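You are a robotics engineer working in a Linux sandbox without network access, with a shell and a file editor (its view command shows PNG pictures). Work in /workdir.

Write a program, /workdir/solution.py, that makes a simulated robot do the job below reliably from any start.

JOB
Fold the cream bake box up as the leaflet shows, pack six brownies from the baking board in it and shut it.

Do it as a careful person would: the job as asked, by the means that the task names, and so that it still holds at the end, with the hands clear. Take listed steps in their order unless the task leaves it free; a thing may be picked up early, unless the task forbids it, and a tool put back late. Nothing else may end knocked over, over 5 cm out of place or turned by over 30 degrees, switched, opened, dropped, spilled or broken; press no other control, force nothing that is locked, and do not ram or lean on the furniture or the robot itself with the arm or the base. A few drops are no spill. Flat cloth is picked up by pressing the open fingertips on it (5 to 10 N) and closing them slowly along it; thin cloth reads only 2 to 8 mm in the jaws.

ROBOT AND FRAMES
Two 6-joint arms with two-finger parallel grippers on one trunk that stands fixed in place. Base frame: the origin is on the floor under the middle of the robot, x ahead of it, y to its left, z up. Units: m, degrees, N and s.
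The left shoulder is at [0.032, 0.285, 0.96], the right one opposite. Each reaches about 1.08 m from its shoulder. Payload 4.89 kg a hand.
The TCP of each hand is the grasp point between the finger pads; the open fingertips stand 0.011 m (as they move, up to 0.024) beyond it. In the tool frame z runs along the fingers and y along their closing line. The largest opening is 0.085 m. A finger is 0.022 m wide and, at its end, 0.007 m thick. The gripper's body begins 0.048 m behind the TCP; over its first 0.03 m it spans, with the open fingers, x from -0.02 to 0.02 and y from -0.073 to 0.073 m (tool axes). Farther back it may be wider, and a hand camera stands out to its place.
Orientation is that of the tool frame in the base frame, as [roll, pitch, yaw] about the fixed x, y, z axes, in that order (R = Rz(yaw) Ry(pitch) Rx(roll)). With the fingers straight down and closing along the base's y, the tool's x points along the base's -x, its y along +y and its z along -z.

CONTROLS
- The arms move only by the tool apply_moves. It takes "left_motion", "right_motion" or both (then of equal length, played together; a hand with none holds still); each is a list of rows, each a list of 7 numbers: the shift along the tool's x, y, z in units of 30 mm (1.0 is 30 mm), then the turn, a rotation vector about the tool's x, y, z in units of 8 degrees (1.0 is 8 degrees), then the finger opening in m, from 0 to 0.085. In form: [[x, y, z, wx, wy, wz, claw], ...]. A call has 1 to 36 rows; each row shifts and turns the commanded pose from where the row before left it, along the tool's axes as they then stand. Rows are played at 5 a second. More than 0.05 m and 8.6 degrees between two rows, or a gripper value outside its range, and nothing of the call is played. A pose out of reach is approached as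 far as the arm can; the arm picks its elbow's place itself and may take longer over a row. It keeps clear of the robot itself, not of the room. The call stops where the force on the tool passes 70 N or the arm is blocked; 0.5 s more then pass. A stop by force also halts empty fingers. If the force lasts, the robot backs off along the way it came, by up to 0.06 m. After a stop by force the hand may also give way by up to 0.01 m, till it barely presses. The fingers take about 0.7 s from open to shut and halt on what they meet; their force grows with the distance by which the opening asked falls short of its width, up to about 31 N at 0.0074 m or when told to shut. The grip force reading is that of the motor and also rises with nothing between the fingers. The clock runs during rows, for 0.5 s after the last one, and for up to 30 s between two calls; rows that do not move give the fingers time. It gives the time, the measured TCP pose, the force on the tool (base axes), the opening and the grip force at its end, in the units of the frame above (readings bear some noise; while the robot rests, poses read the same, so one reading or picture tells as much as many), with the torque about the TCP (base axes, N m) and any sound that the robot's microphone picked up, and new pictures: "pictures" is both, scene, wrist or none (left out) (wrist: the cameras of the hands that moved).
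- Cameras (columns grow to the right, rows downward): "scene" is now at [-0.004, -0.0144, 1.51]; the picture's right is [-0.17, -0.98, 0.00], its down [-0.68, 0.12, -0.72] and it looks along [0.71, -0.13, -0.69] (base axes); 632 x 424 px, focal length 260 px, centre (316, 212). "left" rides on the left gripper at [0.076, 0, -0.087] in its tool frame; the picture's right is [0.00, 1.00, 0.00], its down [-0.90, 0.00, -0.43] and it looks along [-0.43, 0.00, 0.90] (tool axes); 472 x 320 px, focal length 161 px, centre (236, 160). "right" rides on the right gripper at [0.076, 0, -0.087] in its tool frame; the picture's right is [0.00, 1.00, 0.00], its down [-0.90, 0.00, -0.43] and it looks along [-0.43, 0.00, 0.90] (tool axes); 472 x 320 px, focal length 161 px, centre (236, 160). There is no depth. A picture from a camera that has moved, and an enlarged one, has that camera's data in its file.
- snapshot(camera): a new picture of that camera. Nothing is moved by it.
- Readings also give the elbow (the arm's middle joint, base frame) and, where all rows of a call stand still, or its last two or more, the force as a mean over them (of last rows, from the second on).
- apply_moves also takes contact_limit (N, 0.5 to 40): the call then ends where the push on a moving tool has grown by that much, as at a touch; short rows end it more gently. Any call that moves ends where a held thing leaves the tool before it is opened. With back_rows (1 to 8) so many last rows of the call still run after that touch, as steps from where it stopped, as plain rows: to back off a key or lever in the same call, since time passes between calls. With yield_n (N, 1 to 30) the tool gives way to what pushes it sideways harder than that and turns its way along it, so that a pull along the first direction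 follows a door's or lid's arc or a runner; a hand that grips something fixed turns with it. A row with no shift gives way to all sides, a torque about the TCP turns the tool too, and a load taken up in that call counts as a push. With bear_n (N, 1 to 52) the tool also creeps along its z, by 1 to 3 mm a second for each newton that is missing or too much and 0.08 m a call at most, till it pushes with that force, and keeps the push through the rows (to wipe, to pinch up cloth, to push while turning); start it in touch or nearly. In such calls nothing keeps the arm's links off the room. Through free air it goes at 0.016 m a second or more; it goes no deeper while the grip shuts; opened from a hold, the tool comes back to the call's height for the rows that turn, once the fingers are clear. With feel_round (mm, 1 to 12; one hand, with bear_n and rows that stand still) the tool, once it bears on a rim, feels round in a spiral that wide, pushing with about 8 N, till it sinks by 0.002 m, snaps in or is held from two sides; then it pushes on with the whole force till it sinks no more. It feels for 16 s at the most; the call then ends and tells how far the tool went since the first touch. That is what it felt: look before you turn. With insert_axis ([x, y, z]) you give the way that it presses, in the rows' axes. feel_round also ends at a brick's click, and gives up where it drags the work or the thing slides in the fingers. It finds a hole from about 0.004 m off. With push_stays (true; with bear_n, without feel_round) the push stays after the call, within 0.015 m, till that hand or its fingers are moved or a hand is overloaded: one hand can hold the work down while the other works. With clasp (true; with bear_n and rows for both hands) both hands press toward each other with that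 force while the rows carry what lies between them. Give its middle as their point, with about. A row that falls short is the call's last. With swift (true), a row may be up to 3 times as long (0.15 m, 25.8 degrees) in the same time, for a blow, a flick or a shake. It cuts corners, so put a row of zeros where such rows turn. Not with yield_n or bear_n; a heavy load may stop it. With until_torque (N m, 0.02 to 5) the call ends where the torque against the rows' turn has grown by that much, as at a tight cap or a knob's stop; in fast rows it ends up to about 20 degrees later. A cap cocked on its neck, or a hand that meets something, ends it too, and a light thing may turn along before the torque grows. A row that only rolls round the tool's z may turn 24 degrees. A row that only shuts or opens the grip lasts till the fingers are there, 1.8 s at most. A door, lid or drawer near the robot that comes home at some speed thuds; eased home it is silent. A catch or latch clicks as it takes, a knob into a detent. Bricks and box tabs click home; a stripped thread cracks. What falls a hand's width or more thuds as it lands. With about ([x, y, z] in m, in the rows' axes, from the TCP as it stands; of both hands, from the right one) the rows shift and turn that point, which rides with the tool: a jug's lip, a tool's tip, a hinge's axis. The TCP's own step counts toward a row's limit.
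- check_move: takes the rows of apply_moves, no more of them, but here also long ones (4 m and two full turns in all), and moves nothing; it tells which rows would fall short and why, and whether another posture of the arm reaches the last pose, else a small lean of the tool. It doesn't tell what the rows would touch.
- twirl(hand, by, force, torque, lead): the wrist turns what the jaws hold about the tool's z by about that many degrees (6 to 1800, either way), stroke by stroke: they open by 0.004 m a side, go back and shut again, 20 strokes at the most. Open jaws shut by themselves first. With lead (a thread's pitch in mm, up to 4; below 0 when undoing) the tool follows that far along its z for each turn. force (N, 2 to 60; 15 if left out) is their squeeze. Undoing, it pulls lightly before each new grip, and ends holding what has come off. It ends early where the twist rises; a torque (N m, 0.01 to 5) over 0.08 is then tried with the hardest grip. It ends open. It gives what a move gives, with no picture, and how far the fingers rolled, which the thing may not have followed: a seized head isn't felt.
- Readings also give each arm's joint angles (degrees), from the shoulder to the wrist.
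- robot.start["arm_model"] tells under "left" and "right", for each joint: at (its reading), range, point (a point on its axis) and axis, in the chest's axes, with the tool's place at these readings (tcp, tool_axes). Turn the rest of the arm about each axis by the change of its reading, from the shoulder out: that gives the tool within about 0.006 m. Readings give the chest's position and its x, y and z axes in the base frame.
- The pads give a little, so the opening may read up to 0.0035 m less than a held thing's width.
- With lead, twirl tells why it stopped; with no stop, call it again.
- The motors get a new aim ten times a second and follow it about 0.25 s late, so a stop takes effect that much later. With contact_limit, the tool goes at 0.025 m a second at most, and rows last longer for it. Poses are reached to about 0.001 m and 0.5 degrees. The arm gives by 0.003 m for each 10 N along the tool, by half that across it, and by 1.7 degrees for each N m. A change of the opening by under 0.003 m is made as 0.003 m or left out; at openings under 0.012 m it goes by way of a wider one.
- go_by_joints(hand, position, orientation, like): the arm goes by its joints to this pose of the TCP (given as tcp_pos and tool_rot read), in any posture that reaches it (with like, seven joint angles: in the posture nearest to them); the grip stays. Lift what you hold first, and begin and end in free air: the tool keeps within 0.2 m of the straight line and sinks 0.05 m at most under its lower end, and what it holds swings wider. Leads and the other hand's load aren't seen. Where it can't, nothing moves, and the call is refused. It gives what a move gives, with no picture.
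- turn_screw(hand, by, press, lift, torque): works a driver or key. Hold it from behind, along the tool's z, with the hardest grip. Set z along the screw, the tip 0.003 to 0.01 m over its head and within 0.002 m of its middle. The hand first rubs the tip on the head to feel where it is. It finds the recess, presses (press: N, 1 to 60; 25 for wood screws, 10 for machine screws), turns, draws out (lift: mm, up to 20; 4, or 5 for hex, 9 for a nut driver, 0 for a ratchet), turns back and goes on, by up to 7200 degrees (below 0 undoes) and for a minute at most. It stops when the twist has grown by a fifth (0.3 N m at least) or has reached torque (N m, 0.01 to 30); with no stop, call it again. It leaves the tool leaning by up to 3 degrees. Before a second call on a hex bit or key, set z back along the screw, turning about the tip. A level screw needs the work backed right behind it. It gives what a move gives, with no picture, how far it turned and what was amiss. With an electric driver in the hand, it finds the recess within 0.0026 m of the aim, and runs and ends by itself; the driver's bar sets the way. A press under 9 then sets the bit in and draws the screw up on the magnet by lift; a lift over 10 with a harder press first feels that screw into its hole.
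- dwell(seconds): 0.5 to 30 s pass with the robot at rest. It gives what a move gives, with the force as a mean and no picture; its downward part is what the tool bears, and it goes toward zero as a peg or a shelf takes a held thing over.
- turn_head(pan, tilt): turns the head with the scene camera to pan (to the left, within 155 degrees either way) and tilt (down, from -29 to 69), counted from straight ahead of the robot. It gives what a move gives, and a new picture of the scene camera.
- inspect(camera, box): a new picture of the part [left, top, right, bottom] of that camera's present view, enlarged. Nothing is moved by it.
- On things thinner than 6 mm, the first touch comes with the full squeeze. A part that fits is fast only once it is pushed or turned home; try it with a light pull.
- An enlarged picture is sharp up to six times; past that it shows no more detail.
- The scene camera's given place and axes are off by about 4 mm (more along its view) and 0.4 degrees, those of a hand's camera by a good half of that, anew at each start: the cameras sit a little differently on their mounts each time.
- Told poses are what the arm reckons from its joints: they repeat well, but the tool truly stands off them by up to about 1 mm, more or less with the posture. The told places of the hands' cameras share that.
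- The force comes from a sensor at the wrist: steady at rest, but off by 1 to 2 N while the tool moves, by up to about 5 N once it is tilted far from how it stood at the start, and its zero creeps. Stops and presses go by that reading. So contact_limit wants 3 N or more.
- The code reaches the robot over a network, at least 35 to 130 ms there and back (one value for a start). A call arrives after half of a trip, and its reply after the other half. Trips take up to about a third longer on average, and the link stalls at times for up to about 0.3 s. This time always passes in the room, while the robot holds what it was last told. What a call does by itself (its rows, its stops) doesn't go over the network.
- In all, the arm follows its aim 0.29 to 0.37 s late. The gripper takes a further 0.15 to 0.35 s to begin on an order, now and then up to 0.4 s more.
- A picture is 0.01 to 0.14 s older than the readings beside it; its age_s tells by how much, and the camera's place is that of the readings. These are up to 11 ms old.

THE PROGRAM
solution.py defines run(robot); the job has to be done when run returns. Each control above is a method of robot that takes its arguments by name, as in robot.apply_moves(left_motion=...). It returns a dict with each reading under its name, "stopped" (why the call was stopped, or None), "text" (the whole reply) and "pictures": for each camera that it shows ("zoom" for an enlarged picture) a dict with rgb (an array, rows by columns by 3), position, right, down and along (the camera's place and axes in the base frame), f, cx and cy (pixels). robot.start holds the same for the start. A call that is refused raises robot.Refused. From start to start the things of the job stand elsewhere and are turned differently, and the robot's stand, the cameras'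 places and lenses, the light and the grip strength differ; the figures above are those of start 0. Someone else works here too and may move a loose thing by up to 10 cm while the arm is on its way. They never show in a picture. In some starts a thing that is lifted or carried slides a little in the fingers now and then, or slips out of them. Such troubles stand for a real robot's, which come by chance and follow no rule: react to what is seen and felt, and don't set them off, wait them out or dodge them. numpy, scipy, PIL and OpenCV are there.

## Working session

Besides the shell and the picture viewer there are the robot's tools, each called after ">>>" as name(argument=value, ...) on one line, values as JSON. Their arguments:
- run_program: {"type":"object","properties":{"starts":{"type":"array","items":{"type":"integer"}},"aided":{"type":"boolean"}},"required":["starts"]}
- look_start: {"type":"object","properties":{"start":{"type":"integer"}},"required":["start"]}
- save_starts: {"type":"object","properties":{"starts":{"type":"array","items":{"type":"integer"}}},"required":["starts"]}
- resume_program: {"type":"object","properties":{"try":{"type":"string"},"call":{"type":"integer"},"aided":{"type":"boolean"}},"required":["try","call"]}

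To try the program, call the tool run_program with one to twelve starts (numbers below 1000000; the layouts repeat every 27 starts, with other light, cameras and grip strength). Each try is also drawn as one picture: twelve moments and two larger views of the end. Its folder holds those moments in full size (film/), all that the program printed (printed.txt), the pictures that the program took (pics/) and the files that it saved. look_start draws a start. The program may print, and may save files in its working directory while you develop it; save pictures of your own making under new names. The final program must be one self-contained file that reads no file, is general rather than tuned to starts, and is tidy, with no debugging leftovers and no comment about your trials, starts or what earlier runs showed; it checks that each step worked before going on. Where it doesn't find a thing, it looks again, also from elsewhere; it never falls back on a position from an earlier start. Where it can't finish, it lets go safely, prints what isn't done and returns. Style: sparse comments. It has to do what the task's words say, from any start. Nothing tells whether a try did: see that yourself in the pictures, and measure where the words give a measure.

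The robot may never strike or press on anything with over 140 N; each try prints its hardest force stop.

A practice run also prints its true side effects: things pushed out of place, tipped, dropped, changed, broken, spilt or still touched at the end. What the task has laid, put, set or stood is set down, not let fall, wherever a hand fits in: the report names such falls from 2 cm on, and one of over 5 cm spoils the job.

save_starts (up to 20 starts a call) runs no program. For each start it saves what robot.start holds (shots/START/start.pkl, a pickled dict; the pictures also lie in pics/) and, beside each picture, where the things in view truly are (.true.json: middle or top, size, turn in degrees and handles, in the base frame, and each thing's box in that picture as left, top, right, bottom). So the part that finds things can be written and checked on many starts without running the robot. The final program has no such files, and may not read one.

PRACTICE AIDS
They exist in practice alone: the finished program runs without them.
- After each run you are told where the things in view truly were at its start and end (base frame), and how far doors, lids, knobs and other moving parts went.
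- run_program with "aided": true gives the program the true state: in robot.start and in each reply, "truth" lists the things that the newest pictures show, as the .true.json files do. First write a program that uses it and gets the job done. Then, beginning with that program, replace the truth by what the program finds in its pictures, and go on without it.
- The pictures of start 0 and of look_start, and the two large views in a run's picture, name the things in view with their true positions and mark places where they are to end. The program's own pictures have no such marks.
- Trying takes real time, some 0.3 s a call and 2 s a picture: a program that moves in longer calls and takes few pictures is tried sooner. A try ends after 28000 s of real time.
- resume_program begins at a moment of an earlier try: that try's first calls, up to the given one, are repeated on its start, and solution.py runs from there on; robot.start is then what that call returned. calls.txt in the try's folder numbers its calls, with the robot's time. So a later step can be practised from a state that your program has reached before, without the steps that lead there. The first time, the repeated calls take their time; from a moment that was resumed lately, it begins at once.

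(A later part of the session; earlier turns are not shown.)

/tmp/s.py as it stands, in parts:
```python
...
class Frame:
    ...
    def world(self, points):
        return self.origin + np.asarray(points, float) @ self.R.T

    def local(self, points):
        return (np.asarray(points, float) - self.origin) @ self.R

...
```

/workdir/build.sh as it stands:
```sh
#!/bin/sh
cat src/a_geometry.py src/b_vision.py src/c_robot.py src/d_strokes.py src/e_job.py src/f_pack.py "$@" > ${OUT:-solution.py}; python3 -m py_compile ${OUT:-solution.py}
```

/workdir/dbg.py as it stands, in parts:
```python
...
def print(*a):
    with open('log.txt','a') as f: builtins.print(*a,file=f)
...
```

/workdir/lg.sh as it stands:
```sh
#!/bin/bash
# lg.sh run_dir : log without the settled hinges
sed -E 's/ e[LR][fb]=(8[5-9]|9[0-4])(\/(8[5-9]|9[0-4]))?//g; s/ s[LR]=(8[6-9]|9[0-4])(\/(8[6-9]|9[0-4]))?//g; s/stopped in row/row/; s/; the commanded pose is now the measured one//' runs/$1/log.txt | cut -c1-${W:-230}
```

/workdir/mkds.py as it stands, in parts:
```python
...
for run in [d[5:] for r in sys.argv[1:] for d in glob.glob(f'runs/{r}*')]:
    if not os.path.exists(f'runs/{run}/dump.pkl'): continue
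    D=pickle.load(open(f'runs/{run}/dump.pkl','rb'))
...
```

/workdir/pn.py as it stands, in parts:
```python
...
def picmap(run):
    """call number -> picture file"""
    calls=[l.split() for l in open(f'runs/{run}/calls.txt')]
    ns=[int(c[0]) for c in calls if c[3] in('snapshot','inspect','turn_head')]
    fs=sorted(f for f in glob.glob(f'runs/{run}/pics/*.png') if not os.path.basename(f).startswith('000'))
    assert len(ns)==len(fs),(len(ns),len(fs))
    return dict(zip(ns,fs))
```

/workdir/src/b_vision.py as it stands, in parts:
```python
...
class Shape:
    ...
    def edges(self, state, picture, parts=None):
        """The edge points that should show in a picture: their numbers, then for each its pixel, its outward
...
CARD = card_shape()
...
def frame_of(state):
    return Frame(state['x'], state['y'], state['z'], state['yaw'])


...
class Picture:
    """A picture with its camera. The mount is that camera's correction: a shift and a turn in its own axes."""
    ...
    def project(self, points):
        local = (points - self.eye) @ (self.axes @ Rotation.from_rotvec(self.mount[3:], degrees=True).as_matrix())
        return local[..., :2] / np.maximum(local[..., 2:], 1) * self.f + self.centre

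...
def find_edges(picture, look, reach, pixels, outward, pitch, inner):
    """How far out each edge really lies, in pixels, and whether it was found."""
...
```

```bash
cd /workdir; cat src/b_vision.py
```

```text
# ---------------------------------------------------------------- shapes

class Shape:
    """Convex faces on hinged parts. A state gives x, y, z, yaw and the hinges' angles."""

    def __init__(self, hinges, faces, spacing):
        self.hinges = hinges
        self.parts = ['base', *hinges]
        self.faces = [(self.parts.index(part), np.array(corners, float)) for part, corners, _, _ in faces]
        planes, marks = [], []
        for (part, corners), (*_, normal, folds) in zip(self.faces, faces):
            sides = np.roll(corners, -1, 0) - corners
            outs = unit(np.cross(sides, normal))
            outs *= np.sign((corners[0] - corners.mean(0)) @ outs[0])
            bounds = np.column_stack([outs, (corners * outs).sum(1) + 0.3])
            planes.append([(*normal, corners[0] @ normal), *np.resize(bounds, (8, 4))])
            for k, (corner, side, out) in enumerate(zip(corners, sides, outs)):
                count = max(1, int(np.linalg.norm(side) / spacing))
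                marks += [(part, k not in folds, *(corner + side * (i + 0.5) / count), *unit(side), *out, *normal)
                          for i in range(count)]
        self.planes, self.owner = np.array(planes), [part for part, _ in self.faces]
        marks = np.array(marks)
        self.part, self.cut = marks[:, 0].astype(int), marks[:, 1] > 0
        self.mark, self.along, self.out, self.normal = np.split(marks[:, 2:], 4, 1)

    def place(self, state):
        turns, shifts = [turn(UP, state['yaw'])], [vec(state['x'], state['y'], state['z'])]
        for name, (parent, point, axis) in self.hinges.items():
            k = self.parts.index(parent)
            turns.append(turns[k] @ turn(axis, state[name]))
            shifts.append(shifts[k] + (turns[k] - turns[-1]) @ point)
        return np.array(turns), np.array(shifts)

    def points(self, state, chosen=slice(None)):
        turns, shifts = self.place(state)
        part = self.part[chosen]
        return np.einsum('nij,nj->ni', turns[part], self.mark[chosen]) + shifts[part]

    def polygons(self, state):
        turns, shifts = self.place(state)
        return [corners @ turns[part].T + shifts[part] for part, corners in self.faces]

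    def first_hit(self, state, eye, targets):
        """The share of the way from the eye to each target at which a face is met, and that face's normal."""
        turns, shifts = (values[self.owner] for values in self.place(state))
        normals = self.planes[..., :3] @ turns.transpose(0, 2, 1)
        heights = self.planes[..., 3] + (normals @ (shifts - eye)[..., None])[..., 0]
        front = heights[:, 0] < 0
        normals, heights = normals[front], heights[front, :, None]
        rates = normals @ (targets - eye).T
        share = heights[:, 0] / np.minimum(rates[:, 0], -1e-9)
        share[(rates[:, 1:] * share[:, None] > heights[:, 1:]).any(1)] = np.inf
        return share.min(0), normals[share.argmin(0), 0]

    def riding_on(self, hinge):
        """The parts that this hinge moves."""
        parts = [hinge]
        for name, (parent, _, _) in self.hinges.items():
            parts += [name] if parent in parts else []
        return parts

    def edges(self, state, picture, parts=None):
        """The edge points that should show in a picture: their numbers, then for each its pixel, its outward
        direction, the mm per pixel there, and whether it lies before more of the shape."""
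        among = np.flatnonzero(np.isin(self.part, [self.parts.index(part) for part in parts or self.parts]))
        turns = self.place(state)[0][self.part[among]]
        along, out, normal = (np.einsum('nij,nj->ni', turns, v[among]) for v in (self.along, self.out, self.normal))
        points, eye = self.points(state, among), picture.eye
        pixels, sight = picture.project(points), unit(eye - points)
        facing = ((normal * sight).sum(1) > 0.15) & picture.holds(pixels) & (sample(picture.grey, pixels) < 0.5)
        among, points, pixels, sight = (values[facing] for values in (among, points, pixels, sight))
        along, out, normal = along[facing], out[facing], normal[facing]
        depth = np.linalg.norm(eye - points, axis=1)
        across = unit(np.cross(along, sight))
        across *= np.sign((across * out).sum(1))[:, None]
        hidden = self.first_hit(state, eye, points - across)[0] < 1 - 6 / depth
        beyond, behind = self.first_hit(state, eye, points + across * 4.5)
        inner = np.isfinite(beyond)
        contrast = (np.abs((behind * normal).sum(1)) < 0.9) | self.cut[among] & ((across * normal).sum(1) < -0.35)
        shown = ~hidden & (~inner | contrast & (beyond > 1 - 5 / depth) & bool(self.hinges))
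        outward = unit(picture.project(points + along) - pixels)[:, ::-1] * (1, -1)
        outward *= np.sign((outward * (picture.project(points + across) - pixels)).sum(1))[:, None]
        return [values[shown] for values in (among, pixels, outward, depth / picture.f, inner)]


def rectangle(x0, x1, y0, y1):
    return [(x0, y0), (x1, y0), (x1, y1), (x0, y1)]


def card_shape():
    """The blank: origin under the middle of the base, y toward the lid."""
    hinges, faces = {}, []

    def panel(name, outline, folds, parent=None, at=None, out=None):
        if parent:
            hinges[name] = parent, vec(*at, 1.5), np.cross(out, UP)
        for z, normal in ((3, UP), (0, -UP)):
            faces.append((name, [(x, y, z) for x, y in outline], normal, folds))

    panel('base', rectangle(-86.5, 86.5, -91.5, 91.5), (0, 1, 2, 3))
    panel('front', rectangle(-86.5, 86.5, -142.5, -91.5), (0, 2), 'base', (0, -91.5), -Y)
    panel('top', rectangle(-82.5, 82.5, -149.5, -142.5), (0, 2), 'front', (0, -142.5), -Y)
    panel('inner', rectangle(-82.5, 82.5, -198, -149.5), (0, 2), 'top', (0, -149.5), -Y)
    panel('back', rectangle(-86.5, 86.5, 91.5, 142.7), (0, 2), 'base', (0, 91.5), Y)
    panel('lid', rectangle(-82, 82, 142.7, 315.3), (0, 1, 2, 3), 'back', (0, 142.7), Y)
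    panel('flap', [(-77, 315.3), (77, 315.3), (66, 358), (-66, 358)], (0,), 'lid', (0, 315.3), Y)
    wing = [(82, 309), (82, 148.5), (90, 151), (98.5, 156.5), (106.5, 164), (114.5, 176), (125, 196), (125, 292.5)]
    for s in (-1, 1):
        panel('inner', rectangle(s * 29, s * 65, -201.5, -197), (1, 2, 3))
        panel(('side', s), rectangle(s * 86.5, s * 138, -88, 88), (0, 2, 3), 'base', (s * 86.5, 0), s * X)
        panel(('wing', s), [(s * x, y) for x, y in wing], (0,), 'lid', (s * 82.1, 0), s * X)
        for t, end in ((-1, 148.5), (1, 146.5)):
            ear = [(89, 88), (136, 88), (136, end - 20), (126, end), (89, end)]
            panel(('ear', s, t), [(s * x, t * y) for x, y in ear], (0,), ('side', s), (0, t * 88.1), t * Y)
    return Shape(hinges, faces, 7)


def block_shape(length, width, height, spacing):
    low, high = ([(x, y, z) for x, y in rectangle(-length / 2, length / 2, -width / 2, width / 2)] for z in (0, height))
    faces = [('base', high, UP, range(4))]
    for k, normal in enumerate((-Y, X, Y, -X)):
        faces.append(('base', [low[k], low[(k + 1) % 4], high[(k + 1) % 4], high[k]], normal, range(4)))
    return Shape({}, faces, spacing)


CARD = card_shape()
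BROWNIE = block_shape(42.5, 51.5, 22, 4)
BOARD = block_shape(150, 250, 10, 8)
TABLE = 740.0
RIM = 10.0
TABLE_GRID = np.array([(x, y, TABLE) for x in range(690, 1060, 10) for y in range(-500, 500, 10)])


def frame_of(state):
    return Frame(state['x'], state['y'], state['z'], state['yaw'])


def distance(a, b):
    return np.hypot(a['x'] - b['x'], a['y'] - b['y'])


def at_frame(state, frame):
    return {**state, 'x': frame.origin[0], 'y': frame.origin[1], 'yaw': frame.yaw}


# ---------------------------------------------------------------- pictures

def sample(image, pixels):
    grid = np.asarray(pixels, np.float32).reshape(-1, 2)
    padded = np.resize(grid, (len(grid) // 1000 + 1, 1000, 2))
    values = cv2.remap(image, padded, None, cv2.INTER_LINEAR, borderMode=cv2.BORDER_REPLICATE)
    return values.reshape(-1)[:len(grid)].reshape(np.shape(pixels)[:-1])


class Picture:
    """A picture with its camera. The mount is that camera's correction: a shift and a turn in its own axes."""

    def __init__(self, data, mount, solids):
        self.mount = mount
        self.origin = vec(*data['position']) * 1000
        self.axes = np.column_stack([data['right'], data['down'], data['along']])
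        self.f, self.centre = data['f'], vec(data['cx'], data['cy']) - 0.5
        rgb = cv2.GaussianBlur(data['rgb'].astype(np.float32), (0, 0), 0.7)
        self.size = vec(rgb.shape[1], rgb.shape[0])
        red, green, blue = cv2.split(rgb + 4)
        seen = self.project(TABLE_GRID)
        r, g, b = (sample(channel, seen) for channel in (red, green, blue))
        top = self.holds(seen) & (g < 0.76 * r) & (b > 0.75 * g) & (r > 50)
        if top.sum() > 20:
            r, g, b = r[top], g[top], b[top]
            level, tint = float(np.percentile(r, 65)), (0.63 / float(np.median(g / r)), 0.58 / float(np.median(b / r)))
        else:
            level, tint = 160.0, (1.0, 1.0)
        red, green, blue = red / level, green * tint[0] / level, blue * tint[1] / level
        self.red, self.green = red, green
        self.pale = (green + blue) / 2 - 0.605 * red
        grey = blue > red * np.interp(red, (0.3, 0.6, 0.95, 1.1), (0.72, 0.9, 0.95, 1.1))
        self.grey = cv2.morphologyEx(grey.astype(np.float32), cv2.MORPH_OPEN, np.ones((4, 4)))
        for solid in solids:
            if ((solid - self.origin) @ self.axes[:, 2]).min() > 3:
                cv2.fillConvexPoly(self.grey, cv2.convexHull(self.project(solid).astype(np.int32)), 1)
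        self.cream = ((self.pale > 0.16 * red) & (red > 0.4)).astype(np.float32) * (1 - self.grey)
        self.card = ((self.pale > 0.08 * red) & (red > 0.22)).astype(np.float32) * (1 - self.grey)
        self.shade = np.log(green + 0.1)
        self.wood = np.clip((green - blue) / red, 0, 1)

    def brown(self):
        pitch = (self.origin[2] - TABLE) / max(-self.axes[2, 2], 0.5) / self.f
        wide, speck = (np.ones((max(2, int(size / pitch)),) * 2) for size in (130, 6))
        dark = 1 - cv2.morphologyEx(self.red, cv2.MORPH_OPEN, speck) / cv2.morphologyEx(self.red, cv2.MORPH_CLOSE, wide)
        hue = (self.green > 0.675 * self.red) & (self.pale < 0.19 * self.red)
        return np.clip((dark - 0.2) / 0.2, 0, 1) * hue * (1 - self.grey)

    @property
    def eye(self):
        return self.origin + self.axes @ self.mount[:3]

    def project(self, points):
        local = (points - self.eye) @ (self.axes @ Rotation.from_rotvec(self.mount[3:], degrees=True).as_matrix())
        return local[..., :2] / np.maximum(local[..., 2:], 1) * self.f + self.centre

    def holds(self, pixels):
        return ((pixels > 3) & (pixels < self.size - 4)).all(-1)

    def cover(self, polygons):
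        """The pixels that these polygons cover."""
        mask = np.zeros(self.card.shape, np.uint8)
        ends = np.cumsum([len(corners) for corners in polygons[:-1]])
        for outline in np.split(self.project(np.vstack(polygons)), ends):
            cv2.fillConvexPoly(mask, (outline * 8).astype(np.int32), 1, shift=3)
        return mask > 0

    def strike_out(self, brownie):
        """Take a known brownie out of the brown image."""
        corners = (np.vstack(BROWNIE.polygons(brownie))[:, None] + BALL * 5).reshape(-1, 3)
        cv2.fillConvexPoly(self.brown, cv2.convexHull(self.project(corners).astype(np.int32)), 0)

    def read(self, image, points):
        pixels = self.project(points)
        return sample(image, pixels) * self.holds(pixels)


def card_look(picture):
    """The image that falls at the card's edges, by how much at least, and where the card may be."""
    return picture.pale, 0.025, picture.card


def brownie_look(picture):
    return -np.log(picture.red + 0.1), 0.08, picture.brown


def board_look(picture):
    return picture.green - 0.63 * picture.red, 0.04, np.maximum(picture.card, picture.wood > 0.11)


def find_edges(picture, look, reach, pixels, outward, pitch, inner):
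    """How far out each edge really lies, in pixels, and whether it was found."""
    feature, least, inside = look(picture)
    limit = np.maximum(reach / pitch, 1.5)
    steps = np.arange(-2 * int(limit.max() + 2), 2 * int(limit.max() + 2) + 1) / 2
    lines = pixels[:, None] + outward[:, None] * steps[:, None]
    sideways = (outward[:, ::-1] * (1, -1) * np.maximum(1.3 / pitch, 1)[:, None])[:, None]
    profiles = (sum(sample(image, lines + k * sideways) for k in (-1, 0, 1)) / 3 for image in (feature, picture.shade))
    fall, dimming = (profile[:, :-4] - profile[:, 4:] for profile in profiles)
    fall[inner] = np.abs(dimming[inner]) * least / 0.05
    steps, lines = steps[2:-2], lines[:, 2:-2]
    peak = (fall >= np.roll(fall, 1, 1)) & (fall > np.roll(fall, -1, 1)) & (fall > least)
    peak &= np.abs(steps) <= limit[:, None]
    peak &= sample(inside, lines - 2.5 * outward[:, None]) > 0.5
    peak &= sample(picture.grey, lines + 2.5 * outward[:, None]) < 0.5
    merit = peak * np.sqrt(np.maximum(fall, 0)) * (1.3 - (steps / limit[:, None]) ** 2)
    best = np.clip(merit.argmax(1), 1, len(steps) - 2)
    a, b, c = (fall[np.arange(len(best)), best + k] for k in (-1, 0, 1))
    return steps[best] + np.clip((a - c) / (4 * np.minimum(a - 2 * b + c, -1e-6)), -0.5, 0.5), peak.any(1)


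def fit(shape, look, state, pictures, slack, reaches=(10, 6, 4, 2.5, 2.5), mounts=()):
    """Fit a shape to the edges in the pictures.

    slack tells how far each free value may be off; mounts lists (mount, slack) for cameras to correct too.
    Returns the state and the share of its edges that were found.
    """
    names = list(slack)
    prior = np.concatenate([[state[name] for name in names], *(np.zeros(6) for _ in mounts)])
    loose = np.concatenate([list(slack.values()), *(s for _, s in mounts)])
    values = np.concatenate([prior[:len(names)], *(m for m, _ in mounts)])

    def use(values):
        for k, (mount, _) in enumerate(mounts):
            mount[:] = values[len(names) + 6 * k:][:6]
        return {**state, **dict(zip(names, values))}

    def misses(values):
        now = use(values)
        return np.concatenate([((picture.project(shape.points(now, chosen)) - pixels) * scale).sum(1)
                               for picture, chosen, pixels, scale in matches])

    for reach in reaches:
        now, matches, expected = use(values), [], 0
        for picture in pictures:
            chosen, pixels, outward, pitch, inner = shape.edges(now, picture)
            if len(chosen):
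                offset, found = find_edges(picture, look, reach, pixels, outward, pitch, inner)
                found &= ~inner | (reach < 5)
                trust = np.where(inner, 0.5, np.where(shape.cut[chosen], 1, 0.7))
                scale = outward * (pitch / np.hypot(1, 0.5 * pitch) * trust)[:, None]
                if found.any():
                    matches.append((picture, chosen[found], (pixels + outward * offset[:, None])[found], scale[found]))
                expected += np.where(inner, found, 1).sum()
        if not matches:
            return now, 0
        slope = np.column_stack([misses(values + 0.01 * e) for e in np.eye(len(values))])
        miss = misses(values)
        slope = (slope - miss[:, None]) / 0.01
        change = np.zeros(len(values))
        for width in reach * vec(1, 0.6, 0.4, 0.3, 0.25, 0.25):
            weight = 0.4 / (1 + ((miss + slope @ change) / width) ** 2) ** 1.5
            change = np.linalg.solve(slope.T * weight @ slope + np.diag(loose ** -2.0),
                                     (prior - values) / loose ** 2 - slope.T * weight @ miss)
        values = values + change
    return use(values), (np.abs(misses(values)) < 1.5).sum() / max(expected, 8)


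def merit(state, pictures, parts=None, reach=3):
    """How well the pictures bear the card out: by the edges of these parts, and by what it covers."""
    total, polygons = 0, CARD.polygons(state)
    for picture in pictures:
        _, *edges = CARD.edges(state, picture, parts)
        *_, pitch, inner = edges
        if len(pitch):
            offset, found = find_edges(picture, card_look, reach, *edges)
            total += ((found * (1 - (offset * pitch / (1.5 * reach)) ** 2) - 0.35) * np.where(inner, 0.6, 1)).sum()
        area = (np.linalg.norm(picture.eye - frame_of(state).origin) / picture.f) ** 2
        total += (2 * picture.card + picture.grey - 1)[picture.cover(polygons)].sum() * area / 100
    return total


def scan(state, hinge, low, high, step):
    """The states in which the hinge takes what rides on it through its range, by so many mm a step."""
    moved = np.linalg.norm(CARD.points({**state, hinge: state[hinge] + 1}) - CARD.points(state), axis=1).max()
    return [state, *({**state, hinge: angle} for angle in (low, *span(low, high, step / moved)))]


def scan_hinges(state, pictures, unknown):
    """The angles of the unknown hinges that the pictures bear out best."""
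    def best(states, hinge, reach):
        return max(states, key=lambda other: merit(other, pictures, CARD.riding_on(hinge), reach)
                   - sum(abs(other[name] - state[name]) for name in unknown) / 30)

    first, *others = unknown
    if others and others[0] in CARD.riding_on(first):
        starts = [state, *({**state, first: angle} for angle in span(*unknown[first], 10))]
        state = best([other for start in starts for other in scan(start, others[0], *unknown[others[0]], 11)], first, 6)
    for hinge in [*unknown, *others[:1]]:
        state = best(scan(state, hinge, *unknown[hinge], 3.5), hinge, 3)
    return state


def search(shape, state, picture, image, reach, swing, step):
    """The shift and turn of the shape that best puts its outline round the bright part of the image."""
    chosen, _, outward, pitch, inner = shape.edges(state, picture)
    if inner.all():
        return state
    every = np.flatnonzero(~inner)[::max(1, (~inner).sum() // 90)]
    chosen, pitch = chosen[every], np.median(pitch)
    frame = frame_of(state)
    points, along = frame.local(shape.points(state, chosen)), outward[every]
    image = cv2.GaussianBlur(image, (0, 0), max(0.5, 0.35 * step / pitch))
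    offsets = np.arange(-reach, reach + 0.1, step)
    shifts = np.array([(x, y, 0) for x in offsets for y in offsets])
    radius = np.linalg.norm(points[:, :2], axis=1).max()
    best = -np.inf, frame
    for yaw in span(-swing, swing, np.degrees(1.2 * step / radius)):
        turned = frame.child(0, 0, yaw)
        edge = picture.project(turned.world(points) + shifts[:, None])
        out = along @ turn(UP, yaw)[:2, :2] * max(1.5, 0.7 * step / pitch)
        scores = ((sample(image, edge - out) - sample(image, edge + out)) * picture.holds(edge)).mean(1)
        if scores.max() > best[0]:
            best = scores.max(), Frame(*(frame.origin + shifts[scores.argmax()]), turned.yaw)
    return at_frame(state, best[1])


def search_card(guess, picture, reach):
    image = (picture.cream + 2 * picture.card + 1.5 * picture.grey) / 3
    rough = search(CARD, guess, picture, image, reach, 180 if reach > 200 else 40, max(10, reach / 15))
    return fit(CARD, card_look, rough, [picture], {'x': 30, 'y': 30, 'yaw': 10}, (20, 12, 6))[0]


def locate_card(guess, pictures, loose, unknown):
    """Fit the card. Loose hinges may have moved a little; unknown ones lie anywhere in their given ranges."""
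    slack = {'x': 12, 'y': 12, 'yaw': 5, **{hinge: 3 for hinge in (*loose, *unknown)}}
    state, support = fit(CARD, card_look, guess, pictures, slack)
    if unknown:
        state, support = fit(CARD, card_look, scan_hinges(state, pictures, unknown), pictures, slack, (4, 2.5, 2.5))
    return state, support


def find_table_edge(picture, guess, reach, swing, step):
    """The table's near edge as a frame whose x points into the table, and how well its wooden rim shows."""
    lengths = np.arange(-400, 401, 10.0)
    depths = np.arange(-reach, reach + 0.1, step)
    grid = np.stack(np.meshgrid(depths + RIM, lengths, [0.0], indexing='ij'), -1)[:, :, 0]
    width = max(2.5, 1.5 * step)
    best = 0, guess
    for yaw in span(-swing, swing, step / 6):
        frame = guess.child(0, 0, yaw)
        points = frame.world(grid)
        rim, top = (picture.read(picture.wood, points + k * width * frame.R[:, 0]) for k in (-1, 1))
        valid = (rim > 0) & (top > 0) & (top < 0.2)
        scores = (np.clip(rim - top, 0, 0.3) * valid).sum(1) / max(valid.sum(1).max(), 20)
        if scores.max() > best[0]:
            best = scores.max(), frame.child(depths[scores.argmax()], 0, 0)
    return best[1], best[0]


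def top_of(brownie):
    return frame_of(brownie).world([(x, y, 23) for x in range(-18, 19, 4) for y in range(-22, 23, 4)])


def settle_brownie(guess, picture, slack):
    """The brownie that lies almost as guessed, or None."""
    state, support = fit(BROWNIE, brownie_look, guess, [picture], slack, (7, 5, 3, 2.5))
    if picture.read(picture.brown, top_of(state)).mean() > 0.45 and support > 0.3:
        return {**state, 'support': support}


def fit_brownie(guess, picture, reach):
    """The brownie near the guess, or None."""
    rough = search(BROWNIE, guess, picture, picture.brown, reach, 90, 3)
    starts = guess, rough, {**rough, 'yaw': rough['yaw'] + 90}
    fits = [settle_brownie(start, picture, {'x': 10, 'y': 10, 'yaw': 20}) for start in starts]
    return max(filter(None, fits), key=lambda state: state['support'], default=None)


def distinct(brownies):
    kept = []
    for state in sorted(brownies, key=lambda state: -state['support']):
        if all(distance(state, other) > 41 for other in kept):
            kept.append(state)
    return kept


def find_brownies(picture, table, floor_at):
    """All brownies in the picture; floor_at gives the height of what lies under a point."""
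    grid = table.world(np.stack(np.meshgrid(np.arange(0, 560, 3.0), np.arange(-900, 600, 3.0), [20.0]), -1)[:, :, 0])
    brown = cv2.GaussianBlur(picture.read(picture.brown, grid).astype(np.float32), (0, 0), 4.5)
    found = []
    for _ in range(20):
        spot = np.unravel_index(brown.argmax(), brown.shape)
        if brown[spot] < 0.4:
            break
        x, y, _ = grid[spot]
        state = fit_brownie({'x': x, 'y': y, 'z': floor_at(grid[spot]), 'yaw': 0.0}, picture, 15)
        if state and floor_at(frame_of(state).origin) != state['z']:
            state = fit_brownie({**state, 'z': floor_at(frame_of(state).origin)}, picture, 15)
        found += [state] if state else []
        brown[np.linalg.norm(grid - grid[spot], axis=-1) < 30] = 0
    return distinct(found)


def find_board(picture, guess, reach, box):
    """The baking board within reach of the guess, and the share of its edges that were found."""
    wood = np.maximum(np.clip((picture.wood - 0.075) / 0.06, 0, 1), picture.brown) * ~picture.cover(CARD.polygons(box))
    guesses = guess, search(BOARD, guess, picture, wood.astype(np.float32), reach, 90, 12)
    fits = [fit(BOARD, board_look, state, [picture], {'x': 20, 'y': 20, 'yaw': 10}, (14, 10, 6, 4))
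            for state in guesses]
    return max(fits, key=lambda result: result[1])
```

```bash
cd /workdir; W=190 bash lg.sh 052_start37 | head -22; cat dsl.py pn.py; ls runs/052_start37/pics | wc -l; ls
```

```text
PLAN {'move': {3, 6, 7}, 'n': 0, 'forget': 1, 'drop': 0, 'board': 3, 'nb': 0, 'seat': False, 'busy': False}
== 0 survey #0 t=0 real=0
  #3 blank True  sup=0.00 [ 0.  -0.1 -1.2  0.2 -0.1  0.1]
  #24 t=33 here sup=0.97 d=0.1
  #25 blank True  sup=0.00 [-2.1 -3.7  6.3  0.3  0.   0.3] [ 0.2 -1.3 -3.9  0.3  0.  -0.1] [ 1.7  2.2  6.6 -0.4 -0.1 -0.1]
  table [625.5  38.1 740. ] -4.2 [779.9 180.5 740. ] 6
== 1 fold_sides #30 t=35 real=51
  #35 t=43 here e=(1.3,1.2,0.3) sup=0.94 d=0.3
   #37 force {'l': [3, -1, 8]}
   #38 ! row 3 (left hand): left
  #40 t=53 look e=(1.7,0.9,0.3) sup=0.97
  #45 t=60 here e=(1.4,1.2,0.3) sup=0.97 d=0.1
   #47 force {'r': [-4, -3, 24]}
  #48 t=65 here e=(1.4,1.0,0.3) sup=0.95 d=0.1
   #51 force {'l': [-9, 0, 8]}
  #54 t=89 look e=(1.5,1.1,0.3) sup=0.96 eLf=-26/-26 eLb=-26
   #55 ! row 2 (right hand): left
FAULT move 3 carry [-7.9 71.   0. ] -9
  #71 t=107 here e=(1.4,1.1,0.3) sup=0.97 d=1.4
  #77 t=118 look e=(0.8,1.1,0.1) sup=0.97 eLf=-26 eLb=-26/-26
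  #80 t=122 here e=(22.7,-62.7,8.8) sup=0.07 d=5.5
  #81 t=122 here110 e=(0.8,1.0,0.5) sup=0.94 d=93.7
import sys,os,pickle,json,glob,time
os.system(f'OUT=/tmp/s{os.getpid()}.py sh build.sh'); exec(open(f'/tmp/s{os.getpid()}.py').read()); os.remove(f'/tmp/s{os.getpid()}.py')
np.set_printoptions(suppress=True,precision=2,linewidth=200,legacy='1.25')
def looks(pat='*'): return [d for f in sorted(glob.glob(f'ds/{pat}.pkl')) for d in pickle.load(open(f,'rb'))]
def pic(d,file=None,cam='scene'):
    file=file or d['file']; data=json.load(open(file[:-4]+'.json')); data['rgb']=cv2.imread(file)[:,:,::-1]
    p=Picture(data,d['mounts'][cam],d['solids']); p.rgb=data['rgb']; return p
def short(h): return h if isinstance(h,str) else h[0][0]+'LR'[h[1]>0]+('' if len(h)<3 else 'fb'[h[2]>0])
import glob,re,os
def picmap(run):
    """call number -> picture file"""
    calls=[l.split() for l in open(f'runs/{run}/calls.txt')]
    ns=[int(c[0]) for c in calls if c[3] in('snapshot','inspect','turn_head')]
    fs=sorted(f for f in glob.glob(f'runs/{run}/pics/*.png') if not os.path.basename(f).startswith('000'))
    assert len(ns)==len(fs),(len(ns),len(fs))
    return dict(zip(ns,fs))
154
__pycache__
build.sh
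data.py
dbg.py
dev.sh
dry.py
ds
dsl.py
e1.py
e10.py
e11.py
e12.py
e13.py
e14.py
e15.py
e16.py
e17.py
e18.py
e2.py
e3.py
e4.py
e5.py
e6.py
e7.py
e8.py
e9.py
ed.py
ev.py
ev2.py
ev3.py
ex.sh
faults.py
geo.py
job.py
kin.py
last.sh
layouts.pkl
layouts.py
lg.sh
lib.py
lib0.py
mk.sh
mkds.py
mont.py
ortho.py
ov.py
pics
pn.py
runs
shots
show_truth.py
solution.py
src
src_040
src_043
src_044
src_045
src_051
st.py
start0
summ.py
t1.py
t2.py
t3.py
t4.py
tab.py
v1.py
v2.py
v3.py
v4.py
```

```bash
cd /workdir; export OMP_NUM_THREADS=1; cat > rl.py <<'E'
from dsl import *
from pn import picmap
def load(run):
    D=pickle.load(open(f'runs/{run}/dump.pkl','rb')); return D,picmap(run)
def pics(d,pm):
    out=[]
    for n,cam,solids in d['pics']:
        f=pm[n]; data=json.load(open(f[:-4]+'.json')); data['rgb']=cv2.imread(f)[:,:,::-1]
        p=Picture(data,d['mounts'][cam],solids); p.rgb=data['rgb']; out.append(p)
    return out
def draw(p,states,scale=2):
    im=cv2.resize(np.ascontiguousarray(p.rgb[:,:,::-1]),None,fx=scale,fy=scale,interpolation=cv2.INTER_CUBIC)
    for st,col in states:
        ch,px,out,pitch,inner=CARD.edges(st,p)
        off,found=find_edges(p,card_look,2.5,px,out,pitch,inner)
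        for q,f in zip(px,found):
            cv2.circle(im,tuple(((q+.5)*scale).astype(int)),2,col,-1 if f else 1)
    return im
E
python3 - <<'E'
from rl import *
D,pm=load('052_start37')
for n in (105,191):
    d=next(d for d in D if d['n']==n); p=pics(d,pm)[0]
    t={**d['state'],**d['truth']}
    cv2.imwrite(f'/tmp/a{n}.png',np.vstack([draw(p,[],1.5),draw(p,[(d['state'],(0,0,255)),(t,(255,0,0))],1.5)]))
E
python3 mont.py /tmp/m.png 2 /tmp/a105.png /tmp/a191.png; cat mont.py
```

```text
#!/usr/bin/env python3
import sys,glob
from PIL import Image,ImageDraw
out=sys.argv[1]; cols=int(sys.argv[2]); fs=sys.argv[3:]
ims=[Image.open(f).convert('RGB') for f in fs]
w=max(i.width for i in ims);h=max(i.height for i in ims)
W=Image.new('RGB',(w*cols,h*((len(fs)+cols-1)//cols)))
d=ImageDraw.Draw(W)
for i,(f,im) in enumerate(zip(fs,ims)):
    W.paste(im,(w*(i%cols),h*(i//cols))); d.text((w*(i%cols)+3,h*(i//cols)+3),f.split('/')[-1][:-4],fill=(0,255,255))
import os
m=int(os.environ.get("MW",1400))
if W.width>m: W=W.resize((m,W.height*m//W.width),Image.LANCZOS)
W.save(out)
```

View /tmp/a191.png

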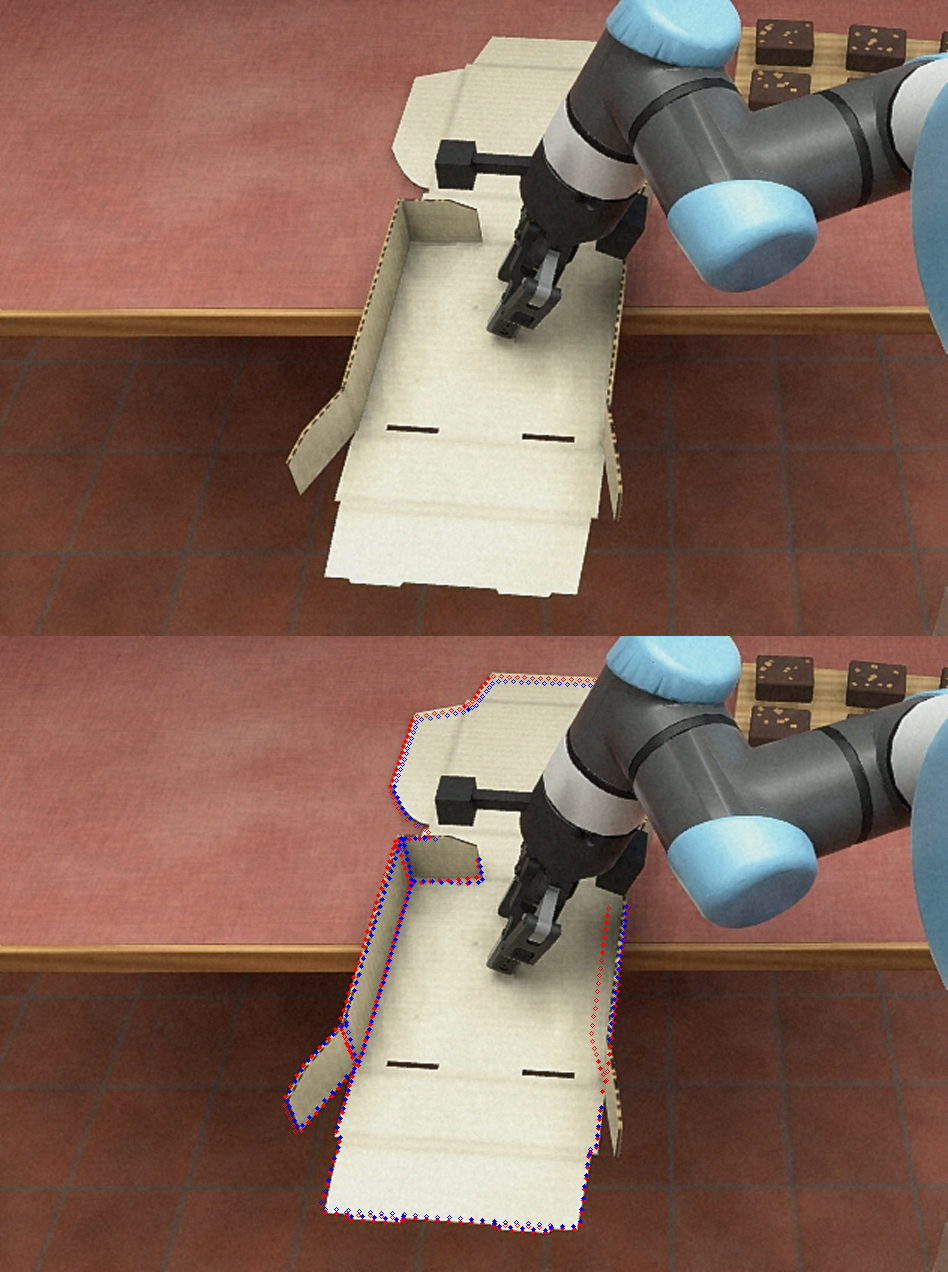

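```bash
cd /workdir; export OMP_NUM_THREADS=1; python3 - <<'E'
from rl import *
D,pm=load('052_start37')
S=[eval(l) for l in open('runs/052_start37/states.txt')]
T=Frame(*S[0]['table']); print(S[0]['table'])
for d in D:
    t={**d['state'],**d['truth']}
    print(d['n'],T.local(frame_of(t).origin)[:2],round(t['yaw']-T.yaw,1),end=' | ')
d=next(d for d in D if d['n']==191); p=pics(d,pm)[0]
im=draw(p,[],2)
for dep,col in((0,(0,255,0)),(10,(255,255,0))):
    for q in p.project(T.world([(dep,y,0) for y in range(-400,500,10)])): cv2.circle(im,tuple(((q+.5)*2).astype(int)),1,col,-1)
t={**d['state'],**d['truth']}
for y in (0,27): cv2.circle(im,tuple(((p.project(frame_of(t).world((0,y,3)))+.5)*2).astype(int)),4,(0,0,255),1)
cv2.imwrite('/tmp/a.png',im)
E
cat src/d_strokes.py
```

```text
[625.4631507611665, 38.139347245043524, 740.0, -4.179310344827587]
24 [134.46 151.53] 2.6 | 35 [142.25 151.83] 2.1 | 40 [ 87.76 152.23] 1.3 | 45 [ 88.09 152.08] 1.3 | 48 [ 88.07 152.28] 1.3 | 54 [ 93.46 152.68] 1.3 | 71 [ 92.26 152.59] 1.3 | 77 [ 81.26 223.72] -7.3 | 80 [ 81.1  223.76] -7.6 | 81 [ 81.1  223.76] -7.6 | 85 [ 81.26 223.72] -7.3 | 87 [ 81.26 223.72] -7.3 | 90 [ 81.05 223.76] -7.5 | 96 [15.62 81.  ] -89.5 | 102 [14.15 79.9 ] -89.5 | 105 [14.15 79.9 ] -89.5 | 106 [14.15 79.9 ] -89.5 | 112 [14.18 82.31] -90.2 | 114 [14.19 82.11] -90.2 | 121 [13.99 82.1 ] -90.2 | 127 [ 26.43 153.12] -99.2 | 131 [ 26.46 153.  ] -99.3 | 132 [ 26.46 153.  ] -99.3 | 136 [ 26.43 153.12] -99.2 | 138 [ 26.43 153.12] -99.2 | 153 [ 26.46 153.  ] -99.3 | 159 [ 18.9  227.71] -105.6 | 162 [ 19.   227.65] -105.5 | 163 [ 19.   227.65] -105.5 | 167 [ 18.9  227.71] -105.6 | 169 [ 18.9  227.71] -105.6 | 172 [ 19.   227.65] -105.5 | 178 [16.18 81.15] -89.9 | 182 [14.14 80.1 ] -90.2 | 185 [14.14 80.1 ] -90.2 | 186 [14.14 80.1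 ] -90.2 | 191 [14.29 80.72] -90.3 | 193 [14.49 80.73] -90.5 | 199 [14.51 80.53] -90.5 | 201 [14.51 80.53] -90.5 | 207 [14.71 80.55] -90.5 | 209 [14.71 80.55] -90.5 | 217 [14.52 80.33] -90.5 | 220 [14.72 80.35] -90.5 | 221 [14.72 80.35] -90.5 | 226 [15.26 81.19] -90.2 | 228 [15.26 81.19] -90.2 | 234 [15.46 81.2 ] -90.2 | 236 [15.46 81.2 ] -90.2 | 242 [15.64 81.42] -90.0 | 244 [15.64 81.42] -90.0 | 250 [15.63 81.62] -89.9 | 252 [15.63 81.62] -89.9 | 258 [15.63 81.62] -89.9 | 260 [15.63 81.62] -89.9 | # ---------------------------------------------------------------- strokes
# A stroke is a list of poses for one hand, laid out in the box's frame. Its first pose is in free air.
# Card springs back to about half of its fold, so every crease is bent far past its final angle.

def leaning(toward, tilt):
    return axes(-(toward * sin(tilt) + UP * cos(tilt)), np.cross(UP, toward))


def slanted(out, rise):
    """The tool that points in from the side `out`, `rise` degrees above level, and its upper face's normal."""
    normal = UP * cos(rise) - out * sin(rise)
    return axes(-(out * cos(rise) + UP * sin(rise)), normal), normal


def press_stroke(box, at, toward, tilt, gap, depth):
    """Hover, nearly touch, press down on the card with both fingertips."""
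    R = leaning(toward, tilt)
    hover, near, pressed = (box.tool(at + UP * (z + 11 * sin(tilt)), R, gap) for z in (72, 6, -depth))
    return [hover, near, *slow(9, [pressed])]


def crease_stroke(box, hinge, out, length, top, rows, rise=42, start=-10):
    """Shut fingers slide under an overhanging panel, lift it and bend it over to `top`."""
    R, normal = slanted(out, rise)

    def at(angle, back=0):
        along, under = out * cos(angle) + UP * sin(angle), out * sin(angle) - UP * cos(angle)
        if angle <= rise:
            tip = length * along + 14 * R[:, 2] - 7 * normal
        else:
            tip = (length - 14) * along - 6 * np.clip(3 * cos(angle - rise), -1, 1) * normal
        return box.tool(vec(*hinge, 1.5) + tip + 1.5 * under - back * R[:, 2], R)

    bend = [at(start), *map(at, span(start, top, 9)), *[at(top)] * rows]
    return [at(start, 40), *slow(14, bend), *slow(25, [*map(at, span(top, top / 3, 14)), at(top / 3, 35)])]


def lift_stroke(box, hinge, out, side, rise, edge, radius, top, rows, rest):
    """Shut fingers come from the side under an overhanging panel and swing it up to `top`."""
    R, _ = slanted(side, rise)
    finger = np.array([R @ (x, y * (7 + t / 6), -t) for x in (-11, 11) for y in (-1, 1) for t in range(0, 40, 2)])
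    finger = finger[finger @ side <= 16]

    def at(angle):
        along, under = out * cos(angle) + UP * sin(angle), out * sin(angle) - UP * cos(angle)
        touch = vec(*hinge, 1.5) + side * (edge - 16) + along * radius + 1.5 * under
        return box.tool(touch - under * (finger @ under).min(), R)

    low, step, away = -np.degrees(7 / radius) - 2, min(12, np.degrees(18 / radius)), box.R @ side * 70
    swing = [at(low), *map(at, span(low, top, step)), *[at(top)] * rows, *map(at, span(top, rest - 10, step))]
    return [at(low) + away, *slow(18, swing), at(rest - 10) + away]


def ear_stroke(box, s, t):
    """The open jaws sweep an ear in, then squeeze it against its side wall, which they leave upright."""
    def at(depth, along, height=20, gap=50, angle=88):
        up, inward = vec(s * cos(angle), 0, sin(angle)), vec(-s * sin(angle), 0, cos(angle))
        tip = vec(s * 86.5, t * (88.1 + along), 1.5) + inward * depth + up * height
        return box.tool(tip, axes(-up, inward), gap)

    sweep = [at(33 * sin(a) - 1.5 * cos(a) - 11 * np.clip((100 - a) / 20, 0, 1) - 25, 33 * cos(a) + 1.5 * sin(a) + 11)
             for a in span(-30, 125, 14)]
    squeeze = [at(2, -24), *[at(2, -24, 20, 10, 93)] * 5, at(4, -24, 65, 13, 93)]
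    return [at(-72, 40, 70), *slow(14, [at(-72, 40), *sweep, *squeeze])]


def front_line(angle):
    return vec(0, -cos(angle), sin(angle))


def twist_stroke(box, front, lean):
    """Loose jaws over the inner wall twist a crease into the wall's top."""
    def at(wall, angle, gap, beyond):
        tip = vec(0, -91.5, 1.5) + 51 * front_line(wall) + (beyond + 11 * abs(sin(lean))) * front_line(angle)
        return box.tool(tip, axes(X * sin(lean) - front_line(angle) * cos(lean), -front_line(angle + 90)), gap)

    take = [(front, front, 60, 20), *[(front, front, 8, 20)] * 3, (44, 44, 8, 20), (44, 44, 8, -2)]
    twist = [(42, 60, 8, -2), (39, 75, 8, -1), (36, 90, 8, 1), (32, 105, 8, 3), (29, 120, 8, 3),
             *[(26, 133, 8, 3)] * 17]
    leave = [(30, 115, 8, 5), (35, 98, 30, 8), (35, 98, 50, 20), (35, 98, 50, 75)]
    return [at(front, front, 60, 72), *(pose for pace, part in ((14, take), (10, twist), (14, leave))
                                        for pose in slow(pace, [at(*values) for values in part]))]


def roll_stroke(box, lean):
    """One finger backs the front wall while the other rolls the inner wall over the ears and down."""
    def at(front, top, inner, rise, radius, gap=None, back=0):
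        along, normal, total = vec(0, cos(rise), -sin(rise)), vec(0, sin(rise), cos(rise)), front + top + inner
        crease = vec(0, -91.5, 1.5) + 51 * front_line(front) + 7 * front_line(front + top)
        touch = crease + radius * front_line(total) + 1.5 * front_line(total - 90)
        touch -= normal * 7 * np.clip((rise + 100 - total) / 20, 0, 1)
        gap = gap or max((touch[1] + 93) / sin(rise), normal @ (touch - (0, -93, 53)))
        tip = touch - normal * gap / 2 - along * (back + 11 * abs(sin(lean)))
        return box.tool(tip, axes(along * cos(lean) + X * sin(lean), -normal), gap)

    roll = [(25, 52, 2, 52, 24, 48), (40, 58, 2, 52, 24, 48), (55, 64, 3, 52, 24, 48), (68, 70, 4, 52, 24, 46),
            (80, 76, 5, 54, 24, 44), (90, 84, 8, 56, 26), (90, 92, 13, 62, 29), *[(90, 98, 22, 68, 33)] * 3,
            (90, 98, 37, 78, 38), *[(90, 98, 52, 90, 43)] * 3, (90, 94, 62, 97, 43)]
    squeeze = [*[(90, 92, 66, 98, 43)] * 2, *[(90, 82, 86, 100, 41)] * 3, *[(90, 74, 102, 100, 39)] * 3,
               *[(90, 70, 110, 100, 38)] * 2, *[(90, 70, 110, 100, 38, 21)] * 2, *[(90, 70, 110, 100, 50, 21)] * 6,
               *[(90, 84, 96, 90, 47)] * 4]
    shut = [at(*values).opened(0) for values in squeeze]
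    release = [shut[-1].opened(gap) for gap in (12, 12, 18, 30)]
    work = [*(at(*values) for values in roll), *shut, *release]
    return [at(*roll[0], 15), *slow(8, work), *slow(20, [release[-1] + 75 * UP])]


def seat_stroke(box, toward, tilt):
    """Shut fingertips press the rolled wall down till its tabs click into the slots."""
    hover, near, pressed = (box.tool((0, -87.5, z + 11 * sin(tilt)), leaning(toward, tilt)) for z in (85, 64, 38))
    return [hover, near, *slow(4, [pressed] * 5), *slow(12, [hover])]


def squeeze_stroke(box, along, lean):
    """The jaws squeeze the rolled wall flat at its foot and draw it down."""
    def at(height, gap):
        return box.tool((along, -87.5, height + 11 * abs(sin(lean))), axes(X * sin(lean) - UP * cos(lean), Y), gap)

    return [at(85, 44), at(15, 44), *slow(3, [*[at(15, 0)] * 2, *[at(5, 0)] * 5, at(12, 0), at(12, 40)]), at(85, 40)]


def carry_stroke(frames, s, lean):
    """The jaws pinch a side wall and slide the box through these frames."""
    def at(box, gap, height=23):
        return box.tool((s * 86.5, 15, 1.5 + height + 11 * abs(sin(lean))), axes(-UP, X) @ turn(Y, lean), gap)

    first, last = frames[0], frames[-1]
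    return [at(first, 36, 85), at(first, 36), *slow(25, [at(box, 0) for box in frames]), at(last, 30), at(last, 30, 85)]


def brownie_grip(spot, lean, gap):
    """The jaws across a brownie that stands at spot, closing along the spot's y."""
    return spot.tool((8 * sin(lean), 0, 9 + 10 * abs(sin(lean))), turn(Y, -lean) @ DOWN, gap)


def lid_point(back, lid, along):
    return vec(0, 91.5 + 51.2 * cos(back) + along * cos(back + lid), 1.5 + 51.2 * sin(back) + along * sin(back + lid))


def wing_stroke(box, s, back, lid, wing):
    """Upright shut fingers push a wing in by its edge, then their tips draw the lid over by it."""
    def at(back, lid, out, depth=29, tilt=25):
        R = axes(-vec(s * sin(tilt), 0, cos(tilt)), -s * Y)
        inside = vec(0, -sin(back + lid), cos(back + lid))
        return box.tool(lid_point(back, lid, 122) + inside * depth + s * X * (83.6 + out) + 11 * R[:, 0], R)

    def edge(angle, away=0):
        return at(back, lid, 42 * cos(angle) + away, 42 * sin(angle) - 13, 25 * np.clip((angle - 70) / 20, 0, 1))

    press = [*map(edge, span(wing - 8, 80, 8)), at(back, lid, -3)]
    swing = [at(angle, lid + (angle - back) / 8, -3) for angle in span(back, 90, 5)]
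    swing += [at(90, angle, -3) for angle in span(lid + (90 - back) / 8, 66, 6)]
    leave = [at(90, 66, away) + away / 2 * UP for away in (3, 6, 12, 40)]
    return [edge(wing, 20), *slow(6, press), *slow(12, swing), *slow(10, leave)]


def poke(box, point, normal, along):
    """Shut fingers that point along `along` and just touch the plane through point."""
    R = axes(along, UP)
    return box.tool(point + normal * (11 * abs(R[:, 0] @ normal) + 7 * abs(R[:, 1] @ normal)), R)


def push_stroke(box, s, lid):
    """Shut fingertips push the lid down from this angle till it is home."""
    def at(angle, away=0):
        outside = vec(0, cos(angle), sin(angle))
        point = lid_point(90, angle, 135) + outside * (1.5 + away) + s * 15 * X
        return poke(box, point, outside, -vec(s * 0.55, 0.35, 0.75))

    return [at(lid, 30), *slow(8, map(at, (lid - 4, 73, 76, 79, 83, 87, 91, 94)))]


def steer_stroke(box, s, lean):
    """Shut fingertips just above the front wall bend the lid's flap inward while it comes down."""
    def at(lid, flap, away=0):
        hinge, angle = lid_point(90, lid, 172.8), lid + flap
        outside, along = vec(0, cos(angle), sin(angle)), vec(0, -sin(angle), cos(angle))
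        point = hinge + along * (66 - hinge[2]) / along[2] + outside * (1.5 + away) + s * 30 * X
        return poke(box, point, outside, -vec(s * 0.67, -lean, 0.67))

    near, clear, aside = at(73, 85, 8), at(79, 108, 18), box.R @ vec(s * 90, 0, 25)
    return [near + aside, near, *slow(6, [at(lid, 108) for lid in (73, 73, 76, 79)]), *slow(12, [clear, clear + aside])]
```

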